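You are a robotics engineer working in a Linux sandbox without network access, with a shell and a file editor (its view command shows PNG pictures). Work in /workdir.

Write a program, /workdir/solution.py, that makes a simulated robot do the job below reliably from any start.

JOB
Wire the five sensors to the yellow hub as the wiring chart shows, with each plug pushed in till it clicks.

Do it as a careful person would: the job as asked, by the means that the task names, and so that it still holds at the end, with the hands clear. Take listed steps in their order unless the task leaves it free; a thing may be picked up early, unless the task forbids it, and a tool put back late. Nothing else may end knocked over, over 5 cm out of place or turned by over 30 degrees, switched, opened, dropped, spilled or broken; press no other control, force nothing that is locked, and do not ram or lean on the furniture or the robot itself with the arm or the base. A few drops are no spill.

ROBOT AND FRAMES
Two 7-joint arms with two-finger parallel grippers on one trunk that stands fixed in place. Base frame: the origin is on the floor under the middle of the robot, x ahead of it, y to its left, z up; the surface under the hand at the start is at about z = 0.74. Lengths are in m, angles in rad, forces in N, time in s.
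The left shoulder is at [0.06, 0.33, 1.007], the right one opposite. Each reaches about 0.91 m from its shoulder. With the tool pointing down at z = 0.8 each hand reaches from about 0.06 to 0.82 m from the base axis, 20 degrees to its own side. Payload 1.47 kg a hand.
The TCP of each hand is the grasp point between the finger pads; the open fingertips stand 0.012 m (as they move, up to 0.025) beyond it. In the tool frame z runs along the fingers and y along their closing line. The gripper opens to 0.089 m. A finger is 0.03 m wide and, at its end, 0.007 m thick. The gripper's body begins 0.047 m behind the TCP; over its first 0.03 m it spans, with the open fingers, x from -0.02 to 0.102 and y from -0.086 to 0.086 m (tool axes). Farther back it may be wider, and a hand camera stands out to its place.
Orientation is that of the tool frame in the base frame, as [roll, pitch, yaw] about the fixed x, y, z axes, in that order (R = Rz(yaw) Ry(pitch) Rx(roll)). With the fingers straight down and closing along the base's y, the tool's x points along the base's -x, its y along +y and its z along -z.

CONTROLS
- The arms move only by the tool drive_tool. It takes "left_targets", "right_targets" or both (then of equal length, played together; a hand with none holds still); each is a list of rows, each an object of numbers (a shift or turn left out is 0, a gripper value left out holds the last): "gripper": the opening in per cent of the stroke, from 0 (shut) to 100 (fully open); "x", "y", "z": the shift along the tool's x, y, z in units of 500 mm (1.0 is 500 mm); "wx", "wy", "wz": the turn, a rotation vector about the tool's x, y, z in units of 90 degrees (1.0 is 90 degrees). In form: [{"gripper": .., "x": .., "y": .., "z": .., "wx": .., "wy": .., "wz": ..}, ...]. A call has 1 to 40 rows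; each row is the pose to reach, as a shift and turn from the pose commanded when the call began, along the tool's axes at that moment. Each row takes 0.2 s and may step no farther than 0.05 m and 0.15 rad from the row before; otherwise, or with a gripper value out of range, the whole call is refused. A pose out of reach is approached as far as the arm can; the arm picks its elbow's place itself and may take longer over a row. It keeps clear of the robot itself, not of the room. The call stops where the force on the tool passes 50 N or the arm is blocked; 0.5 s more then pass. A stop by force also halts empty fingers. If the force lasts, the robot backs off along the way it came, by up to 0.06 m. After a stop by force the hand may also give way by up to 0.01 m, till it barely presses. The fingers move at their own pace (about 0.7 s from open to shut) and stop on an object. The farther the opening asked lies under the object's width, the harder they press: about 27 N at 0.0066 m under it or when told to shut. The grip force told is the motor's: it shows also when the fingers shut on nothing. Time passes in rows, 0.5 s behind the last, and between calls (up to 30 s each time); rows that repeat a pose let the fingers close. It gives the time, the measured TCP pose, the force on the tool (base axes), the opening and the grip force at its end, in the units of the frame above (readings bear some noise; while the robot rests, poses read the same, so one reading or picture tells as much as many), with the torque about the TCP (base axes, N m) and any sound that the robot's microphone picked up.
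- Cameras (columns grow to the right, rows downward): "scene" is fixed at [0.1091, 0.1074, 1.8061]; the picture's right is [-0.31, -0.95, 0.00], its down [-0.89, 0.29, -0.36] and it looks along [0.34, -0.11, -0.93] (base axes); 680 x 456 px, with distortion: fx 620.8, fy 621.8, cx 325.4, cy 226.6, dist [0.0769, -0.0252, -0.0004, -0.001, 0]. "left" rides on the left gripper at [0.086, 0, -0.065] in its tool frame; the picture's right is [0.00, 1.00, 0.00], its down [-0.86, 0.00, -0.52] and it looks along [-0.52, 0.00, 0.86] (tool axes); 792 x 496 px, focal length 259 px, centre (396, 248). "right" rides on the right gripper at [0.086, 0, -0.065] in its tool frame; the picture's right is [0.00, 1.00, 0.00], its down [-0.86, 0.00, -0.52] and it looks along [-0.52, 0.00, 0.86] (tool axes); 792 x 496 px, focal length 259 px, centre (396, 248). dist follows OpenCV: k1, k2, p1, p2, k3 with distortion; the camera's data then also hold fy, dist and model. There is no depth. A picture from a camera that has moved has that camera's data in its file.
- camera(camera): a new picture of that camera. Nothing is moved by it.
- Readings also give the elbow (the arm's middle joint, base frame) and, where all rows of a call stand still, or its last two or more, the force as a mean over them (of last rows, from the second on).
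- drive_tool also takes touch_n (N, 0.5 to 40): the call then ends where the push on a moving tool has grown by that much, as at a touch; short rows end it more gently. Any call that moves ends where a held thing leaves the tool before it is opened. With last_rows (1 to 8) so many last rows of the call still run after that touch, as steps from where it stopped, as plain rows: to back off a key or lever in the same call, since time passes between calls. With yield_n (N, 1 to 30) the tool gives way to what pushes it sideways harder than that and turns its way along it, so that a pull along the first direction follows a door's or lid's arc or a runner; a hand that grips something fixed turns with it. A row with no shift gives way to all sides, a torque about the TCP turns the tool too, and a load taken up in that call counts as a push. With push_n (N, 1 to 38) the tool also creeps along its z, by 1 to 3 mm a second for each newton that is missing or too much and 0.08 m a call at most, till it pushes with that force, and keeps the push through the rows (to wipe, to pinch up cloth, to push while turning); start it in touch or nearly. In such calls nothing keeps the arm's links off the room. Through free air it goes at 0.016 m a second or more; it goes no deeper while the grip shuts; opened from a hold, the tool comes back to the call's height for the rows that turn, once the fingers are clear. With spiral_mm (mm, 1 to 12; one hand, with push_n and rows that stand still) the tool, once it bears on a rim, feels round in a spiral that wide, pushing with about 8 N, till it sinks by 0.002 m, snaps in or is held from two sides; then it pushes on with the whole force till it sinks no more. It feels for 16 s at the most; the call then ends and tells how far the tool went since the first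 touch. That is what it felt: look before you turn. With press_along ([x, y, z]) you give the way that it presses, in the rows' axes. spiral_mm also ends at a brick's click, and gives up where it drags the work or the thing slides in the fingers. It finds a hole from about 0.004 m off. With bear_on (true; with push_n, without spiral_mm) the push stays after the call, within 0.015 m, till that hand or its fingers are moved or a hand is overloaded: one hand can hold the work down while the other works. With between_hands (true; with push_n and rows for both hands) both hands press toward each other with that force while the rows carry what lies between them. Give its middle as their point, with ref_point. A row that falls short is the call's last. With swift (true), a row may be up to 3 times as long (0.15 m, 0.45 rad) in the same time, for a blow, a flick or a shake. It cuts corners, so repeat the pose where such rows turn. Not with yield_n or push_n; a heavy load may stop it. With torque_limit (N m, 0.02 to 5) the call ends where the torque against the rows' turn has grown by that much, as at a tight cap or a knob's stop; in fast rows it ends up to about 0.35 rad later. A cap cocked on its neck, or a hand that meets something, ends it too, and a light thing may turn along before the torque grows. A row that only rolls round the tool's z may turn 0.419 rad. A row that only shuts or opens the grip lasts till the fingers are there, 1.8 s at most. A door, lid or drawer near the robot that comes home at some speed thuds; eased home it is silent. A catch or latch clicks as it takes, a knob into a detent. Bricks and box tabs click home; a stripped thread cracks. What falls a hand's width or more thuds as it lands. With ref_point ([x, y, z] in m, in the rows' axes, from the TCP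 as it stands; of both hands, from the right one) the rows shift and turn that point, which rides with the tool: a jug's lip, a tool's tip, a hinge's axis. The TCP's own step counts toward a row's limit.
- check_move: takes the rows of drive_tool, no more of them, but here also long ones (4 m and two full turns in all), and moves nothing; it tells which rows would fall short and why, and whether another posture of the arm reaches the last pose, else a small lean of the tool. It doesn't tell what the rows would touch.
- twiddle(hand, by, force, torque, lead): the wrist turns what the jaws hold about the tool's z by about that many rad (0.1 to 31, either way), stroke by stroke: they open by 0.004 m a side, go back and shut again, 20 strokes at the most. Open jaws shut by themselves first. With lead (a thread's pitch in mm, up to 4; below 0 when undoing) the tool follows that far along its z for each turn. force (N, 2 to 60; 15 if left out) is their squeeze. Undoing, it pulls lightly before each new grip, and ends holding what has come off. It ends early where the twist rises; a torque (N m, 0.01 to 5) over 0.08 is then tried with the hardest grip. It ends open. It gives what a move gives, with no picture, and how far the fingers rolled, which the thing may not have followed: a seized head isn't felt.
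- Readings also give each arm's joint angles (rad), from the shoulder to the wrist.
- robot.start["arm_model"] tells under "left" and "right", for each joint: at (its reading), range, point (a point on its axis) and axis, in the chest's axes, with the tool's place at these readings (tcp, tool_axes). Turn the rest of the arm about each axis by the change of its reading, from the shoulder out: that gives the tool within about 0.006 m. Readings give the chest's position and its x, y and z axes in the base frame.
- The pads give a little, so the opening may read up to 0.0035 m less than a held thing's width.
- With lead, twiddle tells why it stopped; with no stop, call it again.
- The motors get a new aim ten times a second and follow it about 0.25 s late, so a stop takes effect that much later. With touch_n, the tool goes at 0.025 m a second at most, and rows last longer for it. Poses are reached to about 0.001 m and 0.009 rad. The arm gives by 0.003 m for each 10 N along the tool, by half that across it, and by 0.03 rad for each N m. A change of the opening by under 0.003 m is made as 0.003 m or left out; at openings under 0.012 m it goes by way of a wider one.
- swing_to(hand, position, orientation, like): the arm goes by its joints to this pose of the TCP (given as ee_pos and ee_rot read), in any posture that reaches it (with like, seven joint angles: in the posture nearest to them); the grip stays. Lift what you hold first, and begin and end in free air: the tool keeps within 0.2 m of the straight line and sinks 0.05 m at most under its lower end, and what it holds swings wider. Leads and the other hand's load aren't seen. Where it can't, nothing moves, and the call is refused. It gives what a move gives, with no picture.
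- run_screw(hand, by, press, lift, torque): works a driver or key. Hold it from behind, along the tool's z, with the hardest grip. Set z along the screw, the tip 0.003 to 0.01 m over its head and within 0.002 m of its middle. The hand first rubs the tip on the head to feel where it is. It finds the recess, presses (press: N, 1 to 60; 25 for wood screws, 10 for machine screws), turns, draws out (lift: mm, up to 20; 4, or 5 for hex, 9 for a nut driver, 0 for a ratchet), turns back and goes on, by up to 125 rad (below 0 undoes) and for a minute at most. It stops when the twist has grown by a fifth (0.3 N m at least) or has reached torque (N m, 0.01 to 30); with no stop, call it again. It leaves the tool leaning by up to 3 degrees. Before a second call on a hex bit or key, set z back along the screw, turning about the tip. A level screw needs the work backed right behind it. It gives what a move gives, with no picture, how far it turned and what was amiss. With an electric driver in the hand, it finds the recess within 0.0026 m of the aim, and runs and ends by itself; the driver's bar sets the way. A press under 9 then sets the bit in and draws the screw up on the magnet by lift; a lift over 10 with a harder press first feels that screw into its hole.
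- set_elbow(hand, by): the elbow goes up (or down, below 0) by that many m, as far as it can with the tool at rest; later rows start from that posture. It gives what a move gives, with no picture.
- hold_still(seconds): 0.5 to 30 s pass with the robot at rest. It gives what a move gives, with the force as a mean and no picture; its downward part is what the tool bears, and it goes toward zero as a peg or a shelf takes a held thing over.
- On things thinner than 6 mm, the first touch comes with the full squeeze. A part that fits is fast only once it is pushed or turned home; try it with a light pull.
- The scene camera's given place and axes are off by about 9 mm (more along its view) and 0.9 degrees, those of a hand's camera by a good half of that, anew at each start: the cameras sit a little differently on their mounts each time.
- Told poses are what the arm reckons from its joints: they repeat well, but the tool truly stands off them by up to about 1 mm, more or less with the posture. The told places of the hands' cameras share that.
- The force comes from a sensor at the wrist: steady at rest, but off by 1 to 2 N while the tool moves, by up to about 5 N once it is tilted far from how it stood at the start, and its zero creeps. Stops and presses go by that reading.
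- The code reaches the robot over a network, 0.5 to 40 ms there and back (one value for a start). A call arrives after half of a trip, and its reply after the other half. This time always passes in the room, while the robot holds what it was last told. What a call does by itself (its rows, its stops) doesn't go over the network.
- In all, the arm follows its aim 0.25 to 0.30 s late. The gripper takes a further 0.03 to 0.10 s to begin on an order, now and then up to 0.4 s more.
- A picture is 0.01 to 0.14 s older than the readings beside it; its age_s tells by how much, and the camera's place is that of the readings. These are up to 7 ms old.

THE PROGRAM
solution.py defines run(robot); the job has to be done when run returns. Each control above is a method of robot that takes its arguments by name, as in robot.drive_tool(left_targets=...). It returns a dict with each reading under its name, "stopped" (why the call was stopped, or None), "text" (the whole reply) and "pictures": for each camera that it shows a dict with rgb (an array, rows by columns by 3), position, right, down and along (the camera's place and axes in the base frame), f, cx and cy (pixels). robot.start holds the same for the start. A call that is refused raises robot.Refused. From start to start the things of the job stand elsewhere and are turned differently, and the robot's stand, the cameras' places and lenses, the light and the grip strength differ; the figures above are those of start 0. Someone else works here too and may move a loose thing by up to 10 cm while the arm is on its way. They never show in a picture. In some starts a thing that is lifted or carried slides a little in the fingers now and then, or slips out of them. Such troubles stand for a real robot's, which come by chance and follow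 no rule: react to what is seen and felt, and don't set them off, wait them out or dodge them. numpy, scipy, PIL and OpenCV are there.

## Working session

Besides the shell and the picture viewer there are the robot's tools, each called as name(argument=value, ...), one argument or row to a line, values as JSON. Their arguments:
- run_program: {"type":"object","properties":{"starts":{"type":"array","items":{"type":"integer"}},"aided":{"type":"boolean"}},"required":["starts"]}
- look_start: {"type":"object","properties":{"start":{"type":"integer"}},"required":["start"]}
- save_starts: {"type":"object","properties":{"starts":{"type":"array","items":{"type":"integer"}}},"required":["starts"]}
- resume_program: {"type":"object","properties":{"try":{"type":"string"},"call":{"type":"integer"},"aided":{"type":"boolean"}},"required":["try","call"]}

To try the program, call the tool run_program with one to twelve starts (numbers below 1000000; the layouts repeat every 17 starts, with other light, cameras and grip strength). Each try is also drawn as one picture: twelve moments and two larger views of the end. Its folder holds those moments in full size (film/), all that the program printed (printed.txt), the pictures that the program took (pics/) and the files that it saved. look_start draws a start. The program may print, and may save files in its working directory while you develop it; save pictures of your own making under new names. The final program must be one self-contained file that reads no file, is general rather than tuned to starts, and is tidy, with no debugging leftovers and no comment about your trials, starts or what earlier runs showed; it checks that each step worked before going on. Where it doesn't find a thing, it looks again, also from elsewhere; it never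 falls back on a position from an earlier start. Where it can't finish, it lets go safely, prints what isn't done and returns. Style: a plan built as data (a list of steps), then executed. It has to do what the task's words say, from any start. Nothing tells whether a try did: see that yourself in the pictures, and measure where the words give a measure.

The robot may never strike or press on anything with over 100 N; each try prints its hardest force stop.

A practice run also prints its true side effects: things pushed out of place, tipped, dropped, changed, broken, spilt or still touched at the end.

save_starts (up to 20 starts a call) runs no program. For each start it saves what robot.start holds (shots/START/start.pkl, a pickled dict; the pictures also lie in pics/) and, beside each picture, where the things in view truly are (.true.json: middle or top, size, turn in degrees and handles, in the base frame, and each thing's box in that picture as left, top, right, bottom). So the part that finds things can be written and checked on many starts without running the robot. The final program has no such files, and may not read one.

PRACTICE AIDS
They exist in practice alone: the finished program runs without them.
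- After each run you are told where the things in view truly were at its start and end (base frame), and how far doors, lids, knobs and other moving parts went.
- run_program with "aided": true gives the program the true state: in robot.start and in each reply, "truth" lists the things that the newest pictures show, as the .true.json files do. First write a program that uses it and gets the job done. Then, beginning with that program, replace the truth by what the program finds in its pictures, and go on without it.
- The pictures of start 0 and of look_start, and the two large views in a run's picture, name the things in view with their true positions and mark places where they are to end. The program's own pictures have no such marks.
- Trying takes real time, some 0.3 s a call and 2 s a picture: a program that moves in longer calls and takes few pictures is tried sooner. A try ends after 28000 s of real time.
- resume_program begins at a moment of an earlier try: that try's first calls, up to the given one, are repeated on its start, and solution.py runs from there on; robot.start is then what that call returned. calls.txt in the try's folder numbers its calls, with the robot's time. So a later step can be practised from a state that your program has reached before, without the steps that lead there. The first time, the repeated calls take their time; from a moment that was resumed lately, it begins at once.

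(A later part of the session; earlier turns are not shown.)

```bash
cd /workdir/dev; cat src/f3_wiring.py src/g_run.py
```

```text
# ---------------------------------------------------------------- handling plugs

PATIENCE = 5  # so many failures with a lead's second plug, and its first is pulled out for a new beginning


def tap_pattern():
    """Offsets along and across the heading at which to feel for a hole, the likeliest first."""
    i, j = grid(np.arange(-4, 5), np.arange(-3, 4)).T
    offsets = 0.0011 * np.column_stack([i + j % 2 / 2, j * np.sqrt(0.75)])
    return offsets[np.argsort(np.hypot(offsets[:, 0] / 1.4, offsets[:, 1]), kind="stable")[:31]]


class Insertion:
    """A held plug on its way into a socket."""

    def __init__(self, arm, heading, held, top):
        self.arm, self.heading, self.held, self.top = arm, heading, held, top
        self.snaps = arm.sounds["snap"]
        self.lean = angles(self.over(0)[1])[1]
        self.zero = self.aim = None

    @property
    def tip(self):
        return self.arm.place + self.arm.axes @ self.held.tip

    @property
    def depth(self):
        return self.top[2] - self.tip[2]

    @property
    def clicked(self):
        return self.arm.sounds["snap"] > self.snaps

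    def over(self, offset):
        return seat_pose(self.held, self.top + offset, self.heading)

    def press(self, load, rock=0.0):
        """One step toward pushing down with this load; the tip is held on its line, which gives way to side force."""
        force, tip = self.arm.read("force") - self.zero, self.tip
        axes = frame(self.heading, self.lean + np.radians(rock))
        self.aim += 0.00012 * np.clip(force[:2], -4, 4)
        goal = np.r_[tip[:2] + 1.4 * (self.aim - tip[:2]), tip[2] - 0.00045 * np.clip(load - force[2], -7, 4.5)]
        self.arm.drive((goal - axes @ self.held.tip, axes))
        if not self.arm.holds_plug:
            raise Trouble("the plug has left the fingers")

    def touch_down(self):
        """Come down on the socket. A cable that lies across it is shoved off from the side with the plug's nose."""
        for aside in [np.zeros(3), *(0.011 * level(self.heading + np.radians([90, 0, 270, 180])))]:
            self.arm.go(self.over(aside + 0.007 * UP), step=0.012)
            self.zero = self.arm.read("force")
            if aside.any():
                if self.arm.drive(self.over(aside + 0.001 * UP), step=0.0012, touch_n=2.5):
                    continue
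                self.arm.drive(self.over(0.001 * UP), step=0.002, touch_n=8)
            if not self.arm.shift(-0.018 * UP, step=0.0012, touch_n=2.5):
                raise Trouble("the plug met no socket")
            if self.depth > -0.002:
                return
        raise Trouble("something lies across the socket")

    def sinks(self, rim):
        """Push a little harder where the plug stands, and tell whether its nose goes in."""
        self.aim = self.tip[:2]
        for load in (4, 7, 10, 12, 13):
            self.press(load)
            if self.depth > np.clip(rim + 0.003, 0.0025, 0.004):
                return True
        for _ in range(2):
            self.press(6)
        return False

    def find_hole(self):
        """Tap around on the socket's rim, and try each place where the plug comes to stand deeper."""
        rim = self.depth
        moves = np.diff(tap_pattern(), axis=0) @ level(self.heading + np.array([0, np.pi / 2]))
        for k, move in enumerate(moves):
            if (k == 0 or self.depth > rim + 0.0009) and self.sinks(rim):
                return
            rim = min(rim, self.depth)
            self.arm.shift(0.006 * UP, move + 0.006 * UP, move + 0.006 * UP, move + 0.0025 * UP, move)
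        raise Trouble("the plug did not find the hole")

    def push_home(self):
        """Push ever harder, and rock the plug a little, till it clicks; then press it right down."""
        pushes = [(load, 0) for load in (11, 14, 17, 19, 21, 21)]
        pushes += [(load, rock) for load in (21, 25, 29) for rock in (-2, -4, 0, 2, 4, 0)]
        for load, rock in pushes:
            if not self.clicked and self.depth < SEATED_DEPTH + 0.004:
                self.press(load, rock)
        if not self.clicked:
            raise Trouble("the plug did not click")
        for rock in (0, 1.5, -1.5, 0):
            self.press(23, rock)

    def run(self):
        try:
            self.touch_down()
            self.find_hole()
            self.push_home()
        finally:
            if self.aim is not None and self.arm.holds_plug:
                for load in (12, 4, 1) if self.clicked else (15, 10, 4, 0, -3):
                    self.press(load)
            if not self.clicked:
                self.arm.shift(0.025 * UP, step=0.005)


@dataclass
class Wire:
    """One line of the chart: its two sockets, the side of the board whose lead is to join them, and that lead."""
    sockets: tuple
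    side: int
    lead: Lead = None
    tried: list = field(default_factory=list)


class Wiring(Survey):
    """The steps that move plugs."""

    def __init__(self, robot):
        super().__init__(robot)
        self.inspected = Counter()
        self.headings_used = [[] for _ in SOCKETS]

    def is_filled(self, socket):
        return any(socket in lead.sockets for lead in self.leads)

    def none_since_inspection(self, *sounds):
        return all(self.sounds[sound] == self.inspected[sound] for sound in sounds)

    def stuck_leads(self):
        return [lead for lead in self.leads if len(lead.sockets) == 1 and lead.failures >= PATIENCE]

    def choose_lead(self, wire):
        """The unused lead nearest to the board, if possible on the wire's side of it; kept till it has failed often."""
        def cost(lead):
            y = np.mean([self.board.local(plug.middle)[1] for plug in lead.loose])
            return abs(y) + 0.3 * (y * wire.side < 0) + 0.1 * lead.failures - 0.35 * (lead is wire.lead)

        if wire.lead is None or not set(wire.lead.sockets) & set(wire.sockets):
            wire.lead = min((lead for lead in self.leads if not lead.sockets), key=cost)
        return wire.lead

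    def litter(self, lead, plug):
        """The covered spots of the table, without the plug's own."""
        own = lead.spots[plug.gaps(lead.spots, 0.1) > 0.0125]
        return np.vstack([own] + [other.spots for other in self.leads if other is not lead])

    def best_route(self, wire, socket):
        """The cheapest route, with those made dearer that are like ones tried in vain. The plug to begin with is
        the one that would else be dragged onto the board or behind it."""
        def cost(route):
            safety = 8 * self.board.gap(route.plug.middle) - 25 * max(0, self.board.local(route.plug.middle)[0])
            return route.cost + safety + sum(map(route.likeness, wire.tried))

        lead = wire.lead
        options = [route for plug in lead.loose for route in routes(
            self.arms, self.board, lead, plug, socket, self.obstacles(but=plug), self.litter(lead, plug))]
        route = min(options, key=cost, default=None)
        if route is None or np.isinf(route.cost):
            raise OutOfReach("no hand can take the plug to its socket")
        wire.tried.append(replace(route, plug=replace(route.plug)))
        return route

    def come_near(self, arm, place, axes, q):
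        near = place + 0.04 * UP - 0.03 * axes[:, 2]
        self.travel(arm, arm.chain.within_reach(near[None], axes[None], q)[1][0])

    def pick_up(self, lead, route):
        """Take the plug in the light grip, or firmly where the fingers cannot get down far enough for that."""
        arm, plug, grasp = route.arm, route.plug, route.grasp
        place, axes = grasp.pose(plug)
        self.come_near(arm, place, axes, route.q)
        seen = closer_look(self.snap(arm), lead.hue, plug)
        if seen is None and grasp.part == "body":
            raise Trouble("the plug is not where it was seen")
        plug.move_to(seen or plug)
        place, axes = grasp.pose(plug)
        arm.go((place + 0.016 * UP, axes), opening=grasp.opening, step=0.005, touch_n=6)
        if arm.drive((place, axes), step=0.002, touch_n=3):
            arm.shift(0.0005 * UP)
        for opening in (LIGHT, 0) if grasp.part == "body" else (0,):
            arm.grip(opening)
            if arm.holds_plug if grasp.part == "body" else arm.holds_something:
                return in_tool(plug, arm.place, arm.axes)
        raise Trouble("the fingers did not close on the plug")

    def lay_down(self, arm, held, plug, stage, q, grasp=Grasp()):
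        """Carry the held plug to a stage and set it on the table there."""
        axes = grasp.pose(stage)[1]
        start, place = arm.place + arm.axes @ held.middle, stage.middle - axes @ held.middle
        across = self.board.gap(np.linspace(start, stage.middle, 20)).min() < 0.015
        self.carry(arm, held, q, (place + 0.01 * UP, axes), 0.85 if across else TABLE + 0.03)
        arm.drive((place - 0.0005 * UP, axes), step=0.003, touch_n=4)
        plug.move_to(stage)

    def settle(self, arm, lead, plug, slant):
        """Tilt the lightly closed fingers to the slanted grasp, slide them down to the table and shut them.
        That lays the plug flat, so it is known how it lies in the hand; if it looks otherwise, it is gripped anew."""
        if arm.read("gripper_force") > 8:
            arm.grip(LIGHT)
        tilts = [Grasp(tilt).pose(plug) for tilt in spread(slant, SLANT, 0.1)[1:]]
        if tilts and arm.drive(*tilts, touch_n=12):
            raise Trouble("something is in the way of the hand")
        for _ in range(3):
            if not arm.shift(-0.009 * UP, step=0.001, touch_n=4):
                raise Trouble("the fingers did not come down on the table")
            table = (arm.place + arm.axes @ HEEL)[2]
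            arm.grip(0)
            if not arm.holds_plug:
                raise Trouble("the plug slid out of the fingers")
            view = self.snap(arm)
            flat = Plug(plug.tip + np.clip(table - TABLE, -0.002, 0.002) * UP, plug.way)
            held = held_plug(view, lead.hue, in_tool(flat, arm.place, arm.axes))
            surplus = 0.0 if held is None else overhang(held) - overhang(USUAL_HOLD)
            if held is not None:
                if -0.008 < surplus < 0.005 and -0.002 < nose_excess(view, held) < 0.0008 and arm.read("width") < 0.0154:
                    return held
                plug.move_to(flat_plugs(arm.place + arm.axes @ held.middle, bearing(plug.way)))
            arm.grip(LIGHT + 0.004)
            arm.shift(0.0035 * UP + surplus * plug.way)
            arm.grip(LIGHT)
        raise Trouble("the plug does not lie flat in the fingers")

    def take(self, wire, socket):
        """Get a plug of the wire's lead into the slanted grasp of a hand that can reach the socket."""
        for _ in range(3):
            self.find(wire.lead)
            route = self.best_route(wire, socket)
            arm, plug, held = route.arm, route.plug, self.pick_up(wire.lead, route)
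            if route.stage is not None:
                self.lay_down(arm, held, plug, route.stage, route.stage_q, route.grasp)
            if not route.lets_go:
                return arm, plug, self.settle(arm, wire.lead, plug, route.grasp.slant)
            self.let_go(arm)
        raise Trouble("the plug does not come to lie within reach")

    def let_go(self, arm):
        arm.grip(OPENING)
        arm.shift(0.03 * UP - 0.05 * arm.axes[:, 2], step=0.02)

    def back_out(self, arm):
        """Lift the empty hand off the board; where a cable has caught on its camera, draw it out from under."""
        axes = arm.axes
        for _ in range(4):
            top = arm.chain.within_reach(np.array([[*arm.place[:2], 1.0]]), axes[None], arm.joints)[0][0]
            if not arm.drive((top, axes), step=0.01, touch_n=5):
                return
            places = arm.place - 0.025 * UP - np.outer(spread(0, 0.1, 0.02), level(angles(axes)[0]))
            gaps = clearance(places, np.array([axes] * len(places)), OPENING, self.chart)
            arm.drive(*[(place, axes) for place in places[np.minimum.accumulate(gaps) > 0.02]], step=0.01, touch_n=8)

    def hover(self, arm, lead, plug, held, socket):
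        """Bring the plug over the socket, if possible from another side than before, and look at both.
        Returns the heading, the hold and the socket's top."""
        top = self.board.socket(socket)
        seats = seatings(arm, top, held, plug.at(0.12), self.obstacles(but=plug))
        if not len(seats):
            raise Trouble("the hand cannot stand the plug over its socket")
        costs = onward_costs(arm, arm.joints[None], plug[None], seats, top, self.board.socket(lead.sockets))[0]
        for used in self.headings_used[socket]:
            costs += np.exp(-(wrap(SEAT_HEADINGS[seats.index] - used) / 0.6) ** 2)
        best = costs.argmin()
        heading = SEAT_HEADINGS[seats.index[best]]
        self.headings_used[socket].append(heading)
        height = 0.86 if any(other.sockets for other in self.leads) else 0.82
        self.carry(arm, held, seats.q[best], seat_pose(held, top + 0.045 * UP, heading), height)
        view = self.snap(arm)
        held, hole = held_plug(view, lead.hue, held) or held, socket_hole(view, top)
        if not arm.holds_plug or not 0.016 < overhang(held) < 0.039:
            raise Trouble("the plug has slid in the fingers")
        return heading, held, top if hole is None else (top + hole) / 2

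    def refuge(self, plug):
        """A place on the plug's side of the board, as far from the table's edge as the hands reach with ease."""
        side = np.sign(self.board.local(plug.middle)[1])
        return flat_plugs(self.board.world([min(0.17, 0.82 - self.board.x), 0.44 * side, 0]), self.board.yaw + 0.8 * side)

    def resting_place(self, arm, lead, plug, like):
        """A stage and its posture: where the held plug was taken from or, if its lead is in no socket, in the refuge."""
        wish = plug if lead.sockets else self.refuge(plug)
        lead.spots = wish.at([0.3])
        laid, costs = stages(self.board, lead, wish, self.litter(lead, wish))
        costs += 25 * np.linalg.norm(laid.middle - wish.middle, axis=1)
        found = slanted_grasps(arm, laid, costs, self.obstacles(but=plug))
        if not len(found):
            raise Trouble("there is no place to lay the plug")
        best = (found.cost + effort(like[None], found.q)[0]).argmin()
        return laid[found.index[best]], found.q[best]

    def hoist(self, arm, stage, q):
        """Lift the held plug, beside the board, so high that the other end of its lead is drawn onto the open table."""
        place, axes = Grasp().pose(stage)
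        foot = self.board.world([-0.03, *self.board.local(place)[1:]])
        (low, high), (q, _) = arm.chain.within_reach(foot + np.outer([0.1, 0.42], UP), np.array([axes] * 2), q)
        self.carry(arm, USUAL_HOLD, q, (low, axes), 0.85)
        arm.drive((high, axes), step=0.01, touch_n=12)
        if not arm.holds_plug:
            raise Trouble("the plug has left the fingers")

    def plug_in(self, wire, socket, attempt):
        lead = self.choose_lead(wire)
        lead.failures += 1
        try:
            arm, plug, held = self.take(wire, socket)
        except OutOfReach:
            lead.failures += PATIENCE // 2
            raise
        posture = arm.joints
        try:
            Insertion(arm, *self.hover(arm, lead, plug, held, socket)).run()
        except Trouble:
            if arm.holds_plug:
                self.lay_down(arm, held, plug, *self.resting_place(arm, lead, plug, posture))
            raise
        lead.sockets.append(socket)
        lead.loose, lead.failures = [other for other in lead.loose if other is not plug] or [plug], 0
        wire.tried.clear()
        self.let_go(arm)
        self.back_out(arm)

    def pull_out(self, attempt):
        """Unplug a lead whose other plug is not to be had, and draw it out onto the open table."""
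        lead = self.stuck_leads()[0]
        (socket,), plug = lead.sockets, lead.loose[0]
        top = self.board.socket(socket)
        options = [(cost + 15 * max(0, -arm.sign * self.refuge(plug).tip[1]), arm, k, q) for arm in self.arms
                   for k, q, cost in seatings(arm, top, USUAL_HOLD, plug.middle, self.obstacles(but=socket))]
        if not options:
            raise Trouble("no hand can get at the plug")
        _, arm, k, q = sorted(options, key=lambda option: option[0])[3 * attempt % len(options)]
        place, axes = seat_pose(USUAL_HOLD, self.board.seated(socket).tip, SEAT_HEADINGS[k])
        self.come_near(arm, place, axes, q)
        arm.go((place, axes), opening=OPENING, step=0.005, touch_n=8)
        arm.grip(0)
        arm.shift(0.04 * UP, step=0.003)
        if not arm.holds_plug:
            raise Trouble("the plug did not come out")
        lead.sockets, lead.failures = [], 0
        stage, q = self.resting_place(arm, lead, plug, arm.joints)
        self.hoist(arm, stage, q)
        self.lay_down(arm, USUAL_HOLD, plug, stage, q)
        self.let_go(arm)

    def free_hands(self):
        """After a mishap: set down whatever a hand still holds, and draw the low hands back."""
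        for arm in self.arms:
            if arm.holds_something and arm.place[2] > TABLE + 0.03:
                arm.shift((TABLE + 0.03 - arm.place[2]) * UP, step=0.005, touch_n=3)
            if arm.holds_something or arm.place[2] < 0.9:
                self.let_go(arm)

    def inspect(self, attempt):
        """See that each socket that took a plug still holds it; one that does not seem to gets a look of its own."""
        heard, heading = self.sounds.copy(), np.pi + self.board.yaw
        views = self.look_twice(self.board.world([-0.055, 0, 0.79]), 0.26, heading)
        for lead in self.leads:
            for socket in lead.sockets[:]:
                plug = self.board.seated(socket)
                if not any(shows_plug(view, lead.hue, plug) for view in views):
                    views += self.look_twice(plug.middle, 0.24, heading + 0.5)
                if not any(shows_plug(view, lead.hue, plug) for view in views):
                    print(f"{socket_name(socket)} is empty again")
                    lead.sockets.remove(socket)
                    lead.loose = [plug]
        self.inspected = heard

    def clear_hands(self, attempt):
        for arm in self.arms:
            self.park(arm)


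# ---------------------------------------------------------------- the plan

@dataclass
class Step:
    """What to do, and how often at most. The action gets the number of its earlier attempts and raises Trouble
    when one of its checks fails. Where work can come undone again, stands tells whether it has."""
    what: str
    action: callable
    stands: callable = None
    tries: int = 6
    attempts: int = 0
    succeeded: bool = False

    @property
    def done(self):
        return self.stands() if self.stands else self.succeeded

    def attempt(self, job):
        try:
            self.action(self.attempts)
            self.succeeded = True
            print(f"done: {self.what}")
        except Exception as trouble:
            print(f"{self.what}: {trouble}")
            with suppress(Trouble):
                job.free_hands()
        self.attempts += 1


def survey_plan(job):
    return [Step("find the board", job.find_board), Step("find the chart", job.find_chart),
            Step("measure the board", job.measure_board), Step("read the chart", job.read_chart),
            Step("find the leads", job.find_leads)]


def wiring_plan(job):
    """The chart's lines from the middle of the board outward, each served by a lead from its own side."""
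    on_left = sum(job.board.local(lead.loose[0].middle)[1] > 0 for lead in job.leads)
    pairs = sorted(enumerate(job.ports), key=lambda pair: -SOCKETS[list(pair), 1].sum())
    sides = [1 if k < on_left else -1 for k in range(len(pairs))]
    wires = [Wire(tuple(sorted(pair, key=lambda s: -side * SOCKETS[s, 1])), side) for pair, side in zip(pairs, sides)]
    wires.sort(key=lambda wire: abs(SOCKETS[list(wire.sockets), 1].sum()))
    plugging = [Step(f"plug the lead between {' and '.join(map(socket_name, wire.sockets))} into {socket_name(socket)}",
                     partial(job.plug_in, wire, socket), partial(job.is_filled, socket), tries=16)
                for wire in wires for socket in wire.sockets]
    return [Step("look for a plug that has popped out", job.inspect, partial(job.none_since_inspection, "pop"), tries=12),
            Step("free a lead that is stuck", job.pull_out, lambda: not job.stuck_leads(), tries=8),
            *plugging,
            Step("inspect the sockets", job.inspect, partial(job.none_since_inspection, "pop", "snap"), tries=12),
            Step("clear the hands", job.clear_hands, lambda: all(map(job.is_parked, job.arms)), tries=12)]


def execute(job, plan):
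    """Keep at the first step that is not done, but let the others have their turn after many attempts.
    Returns the steps that are left undone."""
    while todo := [step for step in plan if not step.done and step.attempts < step.tries]:
        min(todo, key=lambda step: step.attempts // 8).attempt(job)
    return [step for step in plan if not step.done]


def run(robot):
    job = Wiring(robot)
    for step in survey_plan(job):
        if execute(job, [step]):
            print(f"NOT DONE: {step.what}, and all of the wiring")
            return
    for step in execute(job, wiring_plan(job)):
        print(f"NOT DONE: {step.what}")
```

```bash
cd /workdir/dev; cat src/c_world.py src/f1_cell.py src/f2_survey.py; cat t_337.py; diff -r src /workdir/tmp/srcdir_029
```

```text
# ---------------------------------------------------------------- the things

def as_balls(middles, radius):
    """Rows of x, y, z and radius."""
    return np.column_stack([middles, np.broadcast_to(radius, len(middles))])


@dataclass(eq=False)
class Plug:
    """Where a plug's tip is and which way it points."""
    tip: np.ndarray
    way: np.ndarray
    hue: float = 0.0
    match: float = 1.0

    def at(self, s):
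        return self.tip - np.asarray(s)[..., None] * self.way

    @property
    def middle(self):
        return self.at(0.028)

    @property
    def flat(self):
        return abs(self.way[2]) + abs(self.tip[2] - TABLE - PLUG_RADIUS) < 1e-6

    def __getitem__(self, index):
        return Plug(self.tip[index], self.way[index], self.hue)

    def move_to(self, other):
        self.tip, self.way = other.tip, other.way

    def balls(self):
        return as_balls(self.at(OUTLINE[:, 0]), OUTLINE[:, 1])

    def gaps(self, points, length=0.05):
        """How far each point lies from the axis between the tip and the given length, seen from above."""
        way, offsets = self.way[..., None, :2], points[:, :2] - self.tip[..., None, :2]
        along = np.clip((offsets * way).sum(-1, keepdims=True), -length, 0)
        return np.linalg.norm(offsets - along * way, axis=-1)


@dataclass(eq=False)
class Lead:
    """A lead: its loose plugs and the spots of table that it covers as last seen, and the sockets that it is in."""
    hue: float
    loose: list
    spots: np.ndarray = field(default_factory=lambda: np.zeros((0, 3)))
    sockets: list = field(default_factory=list)
    failures: int = 0


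def socket_name(index):
    return f"sensor {index + 1} from the left" if index < 5 else f"port {index - 4}"


@dataclass
class Board:
    x: float
    y: float
    yaw: float

    def world(self, points):
        return np.asarray(points) @ turn(self.yaw * UP).T + [self.x, self.y, 0]

    def local(self, points):
        return (np.asarray(points) - [self.x, self.y, 0]) @ turn(self.yaw * UP)

    def socket(self, index):
        return self.world(SOCKETS[index])

    def seated(self, index):
        return Plug(self.socket(index) - SEATED_DEPTH * UP, -UP)

    def balls(self):
        """The board's top faces and sockets."""
        r = 0.004
        tops = np.vstack([grid(spread(x0 + r, x1 - r, 3 * r), spread(y0 + r, y1 - r, 3 * r), [z - r])
                          for x0, x1, y0, y1, z in [PLATE, HUB] + SENSORS])
        return np.vstack([as_balls(self.world(tops), r), as_balls(self.world(SOCKETS - 0.006 * UP), 0.007)])

    def gap(self, points):
        """How far points lie from the plate, seen from above."""
        xy = self.local(points)[..., :2]
        return np.linalg.norm(xy - np.clip(xy, PLATE[0:4:2], PLATE[1:4:2]), axis=-1)

    def floor(self, points):
        """The height of the plate or the table under the points."""
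        return np.where(self.gap(points) > 0, TABLE, PLATE[4])


def hand_boxes(opening):
    """The hand as boxes (low and high corners) in the half y > 0 of its tool frame."""
    h = opening / 2
    return np.array([
        [(-FINGER_HALF, h, 0.012), (FINGER_HALF, h + 0.0075, FINGER_END)],
        [(-FINGER_HALF, h, 0.0), (FINGER_HALF, h + 0.009, 0.012)],
        [(-FINGER_HALF, h, -0.02), (FINGER_HALF, h + 0.017, 0.0)],
        [(-0.018, -1, -0.035), (0.018, h + 0.032, -0.02)],
        [(-0.022, -1, -0.08), (0.022, 0.055 + 0.7 * h, -0.035)],
        [(-0.038, -1, -0.15), (0.038, 0.055, -0.08)],
        [(-0.060, -1, -0.14), (0.0, 0.03, -0.095)],
        [(0.070, -1, -0.082), (0.102, 0.02, -0.049)],
        [(0.030, -1, -0.125), (0.092, 0.015, -0.075)],
        [(-0.048, -1, -0.29), (0.048, 0.055, -0.15)]])


def clearance(places, axes, opening, balls, reach=0.06):
    """The gap, up to reach, between the hand at each pose and the nearest ball, or between its body and the table."""
    boxes = hand_boxes(opening).astype(np.float32)
    sinks = np.minimum(*(axes[:, None, 2, ::2] * boxes[3:, corner, ::2] for corner in (0, 1))).sum(2).min(1)
    gaps = np.minimum(reach, places[:, 2] + sinks - TABLE)
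    for i, (place, tool) in enumerate(zip(places, axes)):
        local = ((balls[:, :3] - place) @ tool).astype(np.float32)
        local[:, 1] = np.abs(local[:, 1])
        near = (local - reach - balls[:, 3:] < [0.102, 0.09, FINGER_END]).all(1) & (local[:, 0] + reach + balls[:, 3] > -0.06)
        if near.any():
            local = local[near, None]
            distance = np.linalg.norm(local - np.clip(local, boxes[:, 0], boxes[:, 1]), axis=2).min(1)
            gaps[i] = min(gaps[i], (distance - balls[near, 3]).min())
    return gaps


def arm_clearance(chain, q, balls):
    """The gap between forearm and wrist in each posture and the table or the nearest of the balls."""
    points = chain.forward(q)[2]
    along = np.linspace(0, 1, 6)[:, None]
    bones = points[:, None, 3] * (1 - along) + points[:, None, 5] * along
    gaps = bones[..., 2].min(1) - TABLE
    high = balls[balls[:, 2] > TABLE + 0.06, :3]
    if len(high):
        gaps = np.minimum(gaps, np.linalg.norm(bones[:, :, None] - high, axis=3).min((1, 2)))
    return gaps - 0.065


# ---------------------------------------------------------------- moving about

class Cell:
    """The robot with what it knows of the things."""

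    def __init__(self, robot):
        self.robot = robot
        self.readings, self.sounds = dict(robot.start), Counter()
        self.arms = [Arm(robot, side, self.readings, self.sounds) for side in ("left", "right")]
        self.board = None
        self.chart = np.zeros((0, 4))
        self.leads = []

    def obstacles(self, but=None):
        """The things as balls; but is a loose plug, or the socket of a seated one, to leave out."""
        plugs = [plug for lead in self.leads for plug in lead.loose if plug is not but]
        plugs += [self.board.seated(s) for lead in self.leads for s in lead.sockets if s != but]
        fixed = [self.board.balls()] if self.board else []
        return np.vstack(fixed + [self.chart] + [plug.balls() for plug in plugs])

    def canopy(self, height=0.07, radius=0.04):
        """The obstacles with the room that cables take up over their sockets."""
        arches = [[*(self.board.socket(s) + height * UP), radius] for lead in self.leads for s in lead.sockets]
        return np.vstack([self.obstacles()] + arches)

    def is_parked(self, arm):
        return arm.place[1] * arm.sign > 0.38 and arm.place[2] > 1.0

    def park(self, arm):
        place = np.array([[0.36, 0.42 * arm.sign, 1.08]])
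        self.swing_over(arm, arm.chain.solve(place, frame([0.0], 0.0), arm.chain.REST)[0][0])

    def travel(self, arm, q):
        other = self.arms[arm is self.arms[0]]
        if not self.is_parked(other):
            self.park(other)
        self.swing_over(arm, q)

    def swing_over(self, arm, q):
        """Take the empty hand to a posture by the lowest way that is clear: up, across and down."""
        ends, balls, ways = np.array([arm.joints, q]), self.canopy(0.09, 0.08), []
        places, axes, _, _ = arm.chain.forward(ends)
        for height in (0.87, 0.92, 0.97, 1.02, 1.07, 1.12):
            low = places[:, 2] < height - 0.005
            tops, high = arm.chain.within_reach(np.maximum(places, [-np.inf, -np.inf, height]), axes, ends)
            between = np.linspace(*np.where(low[:, None], high, ends), 20)
            path, tools, _, _ = arm.chain.forward(between[1:-1])
            gap = min(clearance(path, tools, STROKE, balls).min(), path[:, 2].min() - TABLE - 0.06,
                      arm_clearance(arm.chain, between[1:-1], balls).min())
            ways.append((min(gap, 0.025), -height, low, tops[0], between[-1]))
            if gap > 0.025:
                break
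        _, _, low, top, above = max(ways, key=lambda way: way[:2])
        if low[0]:
            arm.shift(top - places[0])
        arm.swing(above)
        if low[1]:
            arm.go((places[1], axes[1]))

    def snap(self, arm):
        picture = arm.call("camera", camera=arm.side)["pictures"][arm.side]
        return View(picture, (arm.place, arm.axes), arm.mount, arm.cast)

    def look(self, arms, target, distance, heading, lean=0.0, freedom=0.6):
        """A picture of a target by whichever of the arms gets there most easily, and that arm."""
        best, balls = (np.inf,), self.canopy()
        for arm in arms:
            found = viewpoints(arm, target, distance, heading, lean, balls, freedom)
            if len(found):
                costs = found.cost + effort(arm.joints[None], found.q)[0] + 3 * max(0, -arm.sign * target[1])
                best = min(best, (costs.min(), arm, found.q[costs.argmin()]), key=lambda option: option[0])
        if np.isinf(best[0]):
            raise Trouble(f"no hand can look at {np.round(target, 2)}")
        _, arm, q = best
        self.travel(arm, q)
        return self.snap(arm), arm

    def look_twice(self, target, distance, heading):
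        """Two pictures of a target from places side by side."""
        view, arm = self.look(self.arms, target, distance, heading, freedom=1.2)
        places, axes = arm.place + np.outer([0.12, -0.12], arm.axes[:, 1]), np.array([arm.axes] * 2)
        strain = arm.chain.solve(places, axes, arm.joints)[1]
        costs = strain + 2 * crowding(clearance(places, axes, STROKE, self.canopy()), 0.02, 0.05)
        if np.isinf(costs.min()):
            raise Trouble("there is no room for a second view")
        arm.drive((places[costs.argmin()], arm.axes))
        return [view, self.snap(arm)]

    def carry(self, arm, held, q, goal, height):
        """Bring the held plug to a pose, no lower than height on the way, turning the way that posture q needs."""
        (heading, lean), (last_heading, last_lean) = angles(arm.axes), angles(goal[1])
        yaw = np.diff(arm.chain.heading([arm.joints, q]))[0]
        yaw += wrap(last_heading - heading - yaw)
        start, end = arm.place + arm.axes @ held.middle, goal[0] + goal[1] @ held.middle
        shares = np.linspace(0, 1, int(max(abs(yaw) / 0.3, np.linalg.norm(end - start) / 0.04)) + 3)
        axes = frame(heading + yaw * shares, lean + (last_lean - lean) * shares)
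        places = start + (end - start) * shares[:, None] - axes @ held.middle
        places[:, 2] = np.maximum(places[:, 2], height - (axes @ held.tip)[:, 2])
        places, _ = arm.chain.within_reach(places, axes, np.linspace(arm.joints, q, len(places)))
        arm.go(*zip(places, axes), goal)


# ---------------------------------------------------------------- taking stock

class Survey(Cell):
    """The steps that find the things."""

    def __init__(self, robot):
        super().__init__(robot)
        self.chart_view, self.board_views, self.ports = None, [], None

    def find_board(self, attempt):
        if attempt:
            target = np.array([0.62, 0.2 * (-1) ** attempt, TABLE])
            views = [self.look(self.arms, target, 0.48, np.pi, np.radians(-20))[0]]
        else:
            views = [View(self.robot.start["pictures"][arm.side], neutral=arm.cast) for arm in self.arms]
        self.board = rough_board(views)
        if self.board is None:
            raise Trouble("the yellow hub is not in sight")

    def find_chart(self, attempt):
        target = self.board.world([0.18, (0, 0.08, -0.08)[attempt % 3], 0.87])
        self.chart_view, _ = self.look(self.arms, target, 0.39 + 0.01 * attempt, np.pi + self.board.yaw, np.radians(-45))
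        pose = chart_pose(self.chart_view, self.board)
        if pose is None:
            raise Trouble("the chart is not in sight")
        self.chart, self.sheet = chart_balls(pose), pose

    def measure_board(self, attempt):
        """Find the board exactly, and with it how the two hand cameras sit."""
        views = []
        for arm in self.arms:
            arm.grip(STROKE)
            target = self.board.world([-0.09, (0.02 + 0.02 * attempt) * arm.sign, 0.76])
            views.append([self.look([arm], target, distance, np.pi + self.board.yaw + arm.sign * heading, lean)[0]
                          for distance, heading, lean in ((0.25, 0.17, 0.0), (0.26, 1.3, 0.09), (0.17, 0.52, -0.26))])
        self.board = rough_board([own[0] for own in views]) or self.board
        result = calibrate(views, self.board)
        if result is None:
            raise Trouble("the board's labels do not show clearly")
        self.board, (self.arms[0].mount, self.arms[1].mount) = result
        self.board_views += views[0] + views[1]

    def read_chart(self, attempt):
        if attempt:
            self.find_chart(attempt)
        if attempt > 1:
            self.measure_board(attempt - 1)
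        self.ports = chart_ports(self.chart_view, self.sheet, self.board_views, self.board)
        if self.ports is None:
            raise Trouble("the chart does not read clearly")

    def find_leads(self, attempt):
        x, y = ((-0.1, 0.38), (0.0, 0.3), (-0.15, 0.5), (-0.2, 0.28))[attempt % 4]
        for arm in self.arms[::-1]:
            view, _ = self.look([arm], self.board.world([x, y * arm.sign, TABLE]), 0.38, np.pi, freedom=0.4)
            for lead in leads_in(view, self.board):
                own_side = self.board.local(lead.loose[0].tip)[1] * arm.sign > 0
                if own_side and all(abs(wrap(lead.hue - other.hue)) > 0.25 for other in self.leads):
                    self.leads.append(lead)
        if len(self.leads) < len(self.ports):
            raise Trouble(f"only {len(self.leads)} leads are in sight")

    def rescan(self, target, distance, heading):
        """Look at a place and bring up to date what is known of the leads; returns those of which a loose plug shows."""
        views, seen = self.look_twice(target, distance, heading), []
        for lead in self.leads:
            lead.spots = covered_spots(views, lead.hue, self.board)
            if len(lead.sockets) < 2:
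                plugs = plugs_in_space(views, lead.hue, self.board, [self.board.seated(s) for s in lead.sockets])
                if plugs:
                    lead.loose = plugs[:2 - len(lead.sockets)]
                    seen.append(lead)
        return seen

    def find(self, lead):
        """Find a loose plug of the lead, or both after some failures: where last seen, else all around the board."""
        last = np.mean([plug.at(0.06) for plug in lead.loose], axis=0) * [1, 1, 0] + TABLE * UP
        side, loose, found = np.sign(self.board.local(last)[1]), 2 - len(lead.sockets), []
        around = [(-0.08, 0.15 * side), (0.08, 0.2 * side), (-0.1, 0.38 * side), (-0.08, -0.15 * side),
                  (0.08, -0.2 * side), (-0.22, 0.2 * side), (-0.1, -0.38 * side)]
        for target in [last] + [self.board.world([x, y, TABLE]) for x, y in around]:
            try:
                if lead in self.rescan(target, 0.32, np.pi):
                    lead.loose = found = distinct(lead.loose + found)[:loose]
            except Trouble as trouble:
                print(trouble)
            if len(found) >= (loose if lead.failures > 2 else 1):
                break
        if not found:
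            raise OutOfReach("no loose plug of the lead is in sight")


from t_full2 import *
import sys
L=[l for l in open('/workdir/runs/030_start337/log.txt') if l.startswith('  pic') and 'rescan' in l]
n=int(L[-1].split()[1]); vs=[pic('030_start337',k) for k in (n-1,n)]
c=job(14); c.board=vs[0].board; hue=np.radians(HUES['orange'])
lead=Lead(hue,plugs_in_space(vs,hue,c.board,[])); lead.spots=covered_spots(vs,hue,c.board)
c.leads=[lead,Lead(0,[],sockets=[1,2,3,4,5,6,8,9])]
for p in lead.loose:
    print(p.middle,np.degrees(bearing(p.way)))
    for g in GRASPS:
        place,tool=g.pose(p); gaps=clearance(place+np.outer([0,0.004],UP),np.array([tool]*2),g.opening,c.obstacles(but=p))
        if gaps.max()>-0.0025: print('  ',g.part,round(np.degrees(g.slant)),g.flipped,g.aside,np.round(gaps*1e3,1))
    print([len(picks(a,p,c.obstacles(but=p))) for a in c.arms], len(list(routes(c.arms,c.board,lead,p,0,c.obstacles(but=p),c.litter(lead,p)))))
vis.save('a',u8(vs[0].rgb,1.2))
diff -r src/f3_wiring.py /workdir/tmp/srcdir_029/f3_wiring.py
151,152c151
<         """The cheapest route, with those made dearer that are like ones tried in vain. The plug to begin with is
<         the one that would else be dragged onto the board or behind it."""
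---
>         """The cheapest route, with those made dearer that are like ones tried in vain."""
154,155c153
<             safety = 8 * self.board.gap(route.plug.middle) - 25 * max(0, self.board.local(route.plug.middle)[0])
<             return route.cost + safety + sum(map(route.likeness, wire.tried))
---
>             return route.cost + 8 * self.board.gap(route.plug.middle) + sum(map(route.likeness, wire.tried))
189c187
<     def lay_down(self, arm, held, plug, stage, q, grasp=Grasp()):
---
>     def lay_down(self, arm, held, plug, stage, q, grasp):
276c274
<         """A place on the plug's side of the board, as far from the table's edge as the hands reach with ease."""
---
>         """A place on the plug's side of the board, so far from the table's edge that no lead reaches over it."""
278c276
<         return flat_plugs(self.board.world([min(0.17, 0.82 - self.board.x), 0.44 * side, 0]), self.board.yaw + 0.8 * side)
---
>         return flat_plugs(self.board.world([0.17, 0.44 * side, 0]), self.board.yaw + 0.8 * side)
280,281c278,279
<     def resting_place(self, arm, lead, plug, like):
<         """A stage and its posture: where the held plug was taken from or, if its lead is in no socket, in the refuge."""
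---
>     def put_back(self, arm, lead, held, plug, like):
>         """Lay the held plug where it was taken from or, if its lead is in no socket, in the refuge."""
287,300c285,287
<         if not len(found):
<             raise Trouble("there is no place to lay the plug")
<         best = (found.cost + effort(like[None], found.q)[0]).argmin()
<         return laid[found.index[best]], found.q[best]
< 
<     def hoist(self, arm, stage, q):
<         """Lift the held plug, beside the board, so high that the other end of its lead is drawn onto the open table."""
<         place, axes = Grasp().pose(stage)
<         foot = self.board.world([-0.03, *self.board.local(place)[1:]])
<         (low, high), (q, _) = arm.chain.within_reach(foot + np.outer([0.1, 0.42], UP), np.array([axes] * 2), q)
<         self.carry(arm, USUAL_HOLD, q, (low, axes), 0.85)
<         arm.drive((high, axes), step=0.01, touch_n=12)
<         if not arm.holds_plug:
<             raise Trouble("the plug has left the fingers")
---
>         if len(found):
>             best = (found.cost + effort(like[None], found.q)[0]).argmin()
>             self.lay_down(arm, held, plug, laid[found.index[best]], found.q[best], Grasp())
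315c302
<                 self.lay_down(arm, held, plug, *self.resting_place(arm, lead, plug, posture))
---
>                 self.put_back(arm, lead, held, plug, posture)
341,343c328
<         stage, q = self.resting_place(arm, lead, plug, arm.joints)
<         self.hoist(arm, stage, q)
<         self.lay_down(arm, USUAL_HOLD, plug, stage, q)
---
>         self.put_back(arm, lead, USUAL_HOLD, plug, arm.joints)
Only in src: z_force.py
diff -r src/z_head.py /workdir/tmp/srcdir_029/z_head.py
43,44c43
<     elif r.get('heard') or (st and ('touch_n' not in k or 'limit' in st or 'blocked' in st)):
<         import sys; log('     !!',control,r.get('heard'),st,[f.name for f in traceback.extract_stack()[-7:-1] if f.name!='g'])
---
>     elif r.get('heard') or (st and 'touch_n' not in k): log('     !!',control,r.get('heard'),st)
75c74
< wrapm(Wiring,'lay_down',before=lambda s,arm,held,plug,stage,q,g=0:log('  lay',s.board.local(stage.middle)[:2],int(np.degrees(bearing(stage.way))),np.round(q[6],1)))
---
> wrapm(Wiring,'lay_down',before=lambda s,arm,held,plug,stage,q,g:log('  lay',s.board.local(stage.middle)[:2],int(np.degrees(bearing(stage.way))),np.round(q[6],1)))
91d89
< wrapm(Wiring,'hoist',after=lambda s,r,arm,stage,q:log('  hoisted',arm.side,s.board.local(arm.place),np.round(arm.joints,1),arm.last.get('stopped')))
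```

```bash
cd /workdir/dev; cp -r src /workdir/tmp/srcdir_030; cat ed.py; cat src/z_head.py src/z_last.py src/z_force.py src/z_r1.py src/z_r2.py; cat t_full2.py; cat ev.py
```

```text
import os
os.chdir('/workdir/dev/src')
def sub(f,a,b):
    s=open(f).read(); assert s.count(a)==1,(f,s.count(a),a); open(f,'w').write(s.replace(a,b))
def between(f,a,b,new):
    s=open(f).read(); i=s.index(a); j=s.index(b,i+1) if b else len(s); open(f,'w').write(s[:i]+new+s[j:])
import time, pickle, traceback
np.set_printoptions(linewidth=220,suppress=True,precision=3)
_log=open('log.txt','w')
def log(*a): _log.write(' '.join(map(str,a))+'\n'); _log.flush()
T0=time.time(); NS=[0]
_snap=Cell.snap
def snap(s,arm):
    import sys
    rep=arm.call('camera',camera=arm.side); NS[0]+=1; f=sys._getframe(1); tag=f.f_code.co_name+'<'+f.f_back.f_code.co_name
    if 'truth' in rep: s.readings['truth']=rep['truth']
    log(f"  pic {NS[0]} t={s.readings['clock']:.0f} wall={time.time()-T0:.0f}",tag,arm.side,arm.place,np.degrees(angles(arm.axes)).round(),'q',np.round(arm.joints,1))
    extra=dict(mount=arm.mount,cast=arm.cast,board=s.board and (s.board.x,s.board.y,s.board.yaw))
    pickle.dump((tag,arm.side,{k:v for k,v in rep['pictures'][arm.side].items() if k!='rgb'},{k:v for k,v in s.readings.items() if k not in('pictures','text','arm_model')}|extra),open(f'snap{NS[0]:03d}.pkl','wb'))
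    return View(rep['pictures'][arm.side],(arm.place,arm.axes),arm.mount,arm.cast)
Cell.snap=snap
def print(*a):
    import sys,re
    log('>>',*[re.sub(r'plug the lead between .* into ','',str(x)) for x in a])
    e=sys.exc_info()[1]
    if e is not None and not isinstance(e,Trouble): log(traceback.format_exc())
NAMES=dict(yellow=-83,orange=-48,green=-145,purple=66.6,blue=126)
JOB=[None]
def cname(hue): return min(NAMES,key=lambda n:abs(wrap(hue-np.radians(NAMES[n]))))
def tplugs(name=None): return [t for t in JOB[0].readings.get('truth',[]) if t['name'].endswith('plug') and (name is None or t['name'].startswith(name))]
def tnear(p):
    T=tplugs()
    return min(T,key=lambda t:np.linalg.norm(t['centre']-p)) if T else None
def ps(p): return f"[{p.at(0.0235)} h{np.degrees(bearing(p.way))%360:.0f} r{np.degrees(np.arcsin(p.way[2])):.0f} m{p.match:.2f}]"
def ts(t): return t and f"<{t['name'][:2]} {t['centre']} h{(t['yaw']-90)%360:.0f} t{t['tilt']}>"
_init=Cell.__init__
def init(s,robot): _init(s,robot); JOB[0]=s
Cell.__init__=init
NC=[0]; VERB=[None]
_call=Arm.call
def call(a,control,**k):
    r=_call(a,control,**k); NC[0]+=1
    st=r.get('stopped'); short='short' in r['text'] and 'short of' 
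    if VERB[0]:
        top,heading,held=VERB[0]; B=np.column_stack([level(heading),level(heading+np.pi/2),UP]); tip=a.place+a.axes@held.tip; t=tnear(tip+0.0235*UP)
        tr=t and f"true {np.round((np.array(t['centre'])-0.0235*UP-top)@B*1e3)} tilt {t['tilt']}"
        opts={n:v for n,v in k.items() if n in('touch_n','yield_n','push_n','spiral_mm')}
        log(f"     t={r['clock']:.1f} {opts} tip {np.round((tip-top)@B*1e3,1)} {tr} lean {np.degrees(angles(a.axes)[1]):.1f} F {np.round(a.read('force')@B,1)} gf {a.read('gripper_force')} {r.get('heard') or ''} {(st or '')[:150] if 'spiral_mm' in k else ''}")
    elif r.get('heard') or (st and ('touch_n' not in k or 'limit' in st or 'blocked' in st)):
        import sys; log('     !!',control,r.get('heard'),st,[f.name for f in traceback.extract_stack()[-7:-1] if f.name!='g'])
    a.last=r
    return r
Arm.call=call
_go=Arm.go
def go(a,*poses,**k):
    try: _go(a,*poses,**k)
    except Trouble:
        log('     SHORT',a.place,poses[-1][0],np.degrees(angles(a.axes)),np.degrees(angles(poses[-1][1])),np.round(a.joints,2),a.last['text'][:500]); raise
Arm.go=go
def wrapm(cls,name,before=None,after=None):
    f=getattr(cls,name)
    def g(s,*a,**k):
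        if before: before(s,*a,**k)
        r=f(s,*a,**k)
        if after: after(s,r,*a,**k)
        return r
    g.__name__=name; setattr(cls,name,g)
wrapm(Survey,'find',after=lambda s,r,lead:log('  found',cname(lead.hue),*[ps(p)+str(ts(tnear(p.at(0.0235)))) for p in lead.loose],len(lead.spots)))
wrapm(Wiring,'best_route',after=lambda s,r,lead,k:log(f'  route to {k}: cost {r.cost:.1f} {r.arm.side} s{np.degrees(r.grasp.slant):.0f}'+' FLIP'*r.grasp.flipped+(' '+r.grasp.part.upper())*(r.grasp.part!='body')+' ASIDE'*bool(r.grasp.aside)+' LETGO'*r.lets_go,ps(r.plug),r.stage and ('stage '+ps(r.stage))))
_ne=nose_excess
def nose_excess(view,held):
    e=_ne(view,held); t=tnear(view.tool[0]+view.tool[1]@held.at(0.0235)); log(f"  nose {e*1e3:.1f} s={(held.tip-HEEL)@held.way*1e3:.1f}",t and t['tilt']); return e
def _closed(s,held,arm,lead,plug,slant):
    p=Plug(arm.place+arm.axes@held.tip,arm.axes@held.way); t=tnear(p.at(0.0235)); B=np.column_stack([level(bearing(p.way)),level(bearing(p.way)+np.pi/2),UP])
    log(f"  closed w={arm.read('width')} gf={arm.read('gripper_force')}  z {p.tip[2]:.4f}",t and (t['name'][:2],t['tilt']),t and np.round((t['centre']-p.at(0.0235))@B*1e3,1))
wrapm(Wiring,'settle',after=_closed); wrapm(Wiring,'pick_up',after=lambda s,r,lead,route:route.stage and _closed(s,r,route.arm,0,0,0))
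def _hov(s,r,arm,lead,plug,held,socket):
    heading,h2,top=r; B=np.column_stack([level(heading),level(heading+np.pi/2),UP])
    log(f"  hover socket {socket} heading {np.degrees(heading):.0f} slide {(held.tip-h2.tip)@held.way*1e3:.1f} hole {(top-s.board.socket(socket))@B*1e3}")
wrapm(Wiring,'hover',after=_hov)
wrapm(Wiring,'lay_down',before=lambda s,arm,held,plug,stage,q,g=0:log('  lay',s.board.local(stage.middle)[:2],int(np.degrees(bearing(stage.way))),np.round(q[6],1)))
_ins=Insertion.run
def insert(s):
    VERB[0]=s.top,s.heading,s.held
    n=NC[0]; t=tnear(s.tip)
    try: _ins(s)
    finally:
        VERB[0]=None; B=np.column_stack([level(s.heading),level(s.heading+np.pi/2)])
        log('  insert calls',NC[0]-n,'tilt',t and t['tilt'],'aim',s.aim is not None and np.round((s.aim-s.top[:2])@B[:2]*1e3,1),f"t={s.arm.readings['clock']:.0f}")
Insertion.run=insert
_run=run
def run(robot):
    try: _run(robot)
    except Exception: log(traceback.format_exc())
    log('END',JOB[0].readings['clock'],[(cname(l.hue),l.sockets) for l in JOB[0].leads])
    robot.camera(camera='scene')
wrapm(Wiring,'hoist',after=lambda s,r,arm,stage,q:log('  hoisted',arm.side,s.board.local(arm.place),np.round(arm.joints,1),arm.last.get('stopped')))
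_plan=wiring_plan
def wiring_plan(job):
    plan=_plan(job); late=[s for s in plan if 'port 3' in s.what]; late.sort(key=lambda s:s.what.endswith('port 3'))
    rest=[s for s in plan if s not in late]
    return rest[:-2]+late+rest[-2:]
FORCED=set()
def _force(s,r,wire,socket,attempt):
    if len(wire.lead.sockets)==1 and (9 in wire.sockets or 7 in wire.sockets) and wire.sockets not in FORCED:
        FORCED.add(wire.sockets); wire.lead.failures=PATIENCE; log('  FORCED pull')
wrapm(Wiring,'plug_in',after=_force)
_call=Arm.call
def call(a,control,**k):
    r=_call(a,control,**k); print(np.round(a.place,3),a.read('force'),a.read('wrist_torque'),(r.get('stopped') or '')[:60],r.get('heard')); return r
Arm.call=call
def run(robot):
    print([k for k in robot.start if 'left' not in k and 'right' not in k])
    if not robot.start.get('pictures') or 'left' not in robot.start['pictures'] or 'right' not in robot.start['pictures']:
        robot.start['pictures']={s:robot.camera(camera=s)['pictures'][s] for s in ('left','right')}
    c=Wiring(robot); c.back_out(c.arms[0]); robot.camera(camera='left'); c.arms[0].shift(0.05*UP)
_call=Arm.call
def call(a,control,**k):
    r=_call(a,control,**k); print(np.round(a.place,4),np.degrees(angles(a.axes)).round(),a.read('force'),a.read('gripper_force'),a.read('width'),(r.get('stopped') or '')[:90],r.get('heard')); return r
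Arm.call=call
def run(robot):
    robot.start['pictures']={s:robot.camera(camera=s)['pictures'][s] for s in ('left','right')}
    c=Wiring(robot); arm=c.arms[1]; print(arm.place,arm.read('force'),arm.read('gripper_force'))
    plug=flat_plugs(np.array([0.508,0.153,0])+level(np.radians(120))*(0.0235-0.028),np.radians(120))
    for k in range(3):
        tilts=[Grasp(t).pose(plug) for t in spread(max(0,angles(arm.axes)[1]),SLANT,0.1)[1:]]
        if not arm.drive(*tilts,touch_n=12): break
from h import *
class R: pass
LAY=pickle.load(open('lay.pkl','rb'))
def job(i):
    rb=R(); rb.start=pickle.load(open(f'../shots/{i}/start.pkl','rb')); c=Wiring(rb)
    c.board=Board(*LAY[i][0]); c.chart=chart_balls(LAY[i][1]); c.ports=[7,5,9,6,8]
    return c
if __name__=='__main__':
  for i in sorted(LAY):
    c=job(i); out=[]
    for s in range(10):
        c.leads=[Lead(0,[],sockets=[k for k in range(10) if k!=s])]
        top=c.board.socket(s)
        n=[len(set(seatings(a,top,USUAL_HOLD,top+[0,.2,0],c.obstacles()).index)) for a in c.arms]
        out.append(f'{n[0]:2d}/{n[1]:2d}')
    print(f'{i:2d}',np.round(LAY[i][0],2),np.round(LAY[i][1]-LAY[i][0],2),' '.join(out))
from h import *
import re,collections
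N=sys.argv[1]
for run in runs(N):
    S=sorted(glob.glob(run+'/snap*.pkl'))[-5:]; seen={}; 
    for f in S:
        tag,_,_,r=pickle.load(open(f,'rb')); B=Board(*r['board'])
        if 'look' not in tag: continue
        for t in r.get('truth',[]):
            if t['name'].endswith('plug'):
                d=np.linalg.norm(B.world(SOCKETS+0.0125*UP)-t['centre'],axis=1)
                if d.min()<0.004: seen[int(d.argmin())]=(t['name'][:2],round(1e3*(t['centre'][2]-(0.8 if d.argmin()<5 else 0.796))))
    ok=all(a in seen and b in seen and seen[a][0]==seen[b][0] for a,b in enumerate([7,5,9,6,8]))
    L=open(run+'/log.txt').read()
    fails=collections.Counter(re.sub('.*: ','',l)[:38] for l in L.split('\n') if l.startswith('>>') and ('done:' not in l or 'free a' in l))
    print(num(run),'OK' if ok else 'BAD',[k for k,v in seen.items() if v[1]>0],'pop',len(re.findall(r'\bpop\b',L)),'thud',L.count('thud'),dict(fails))
```

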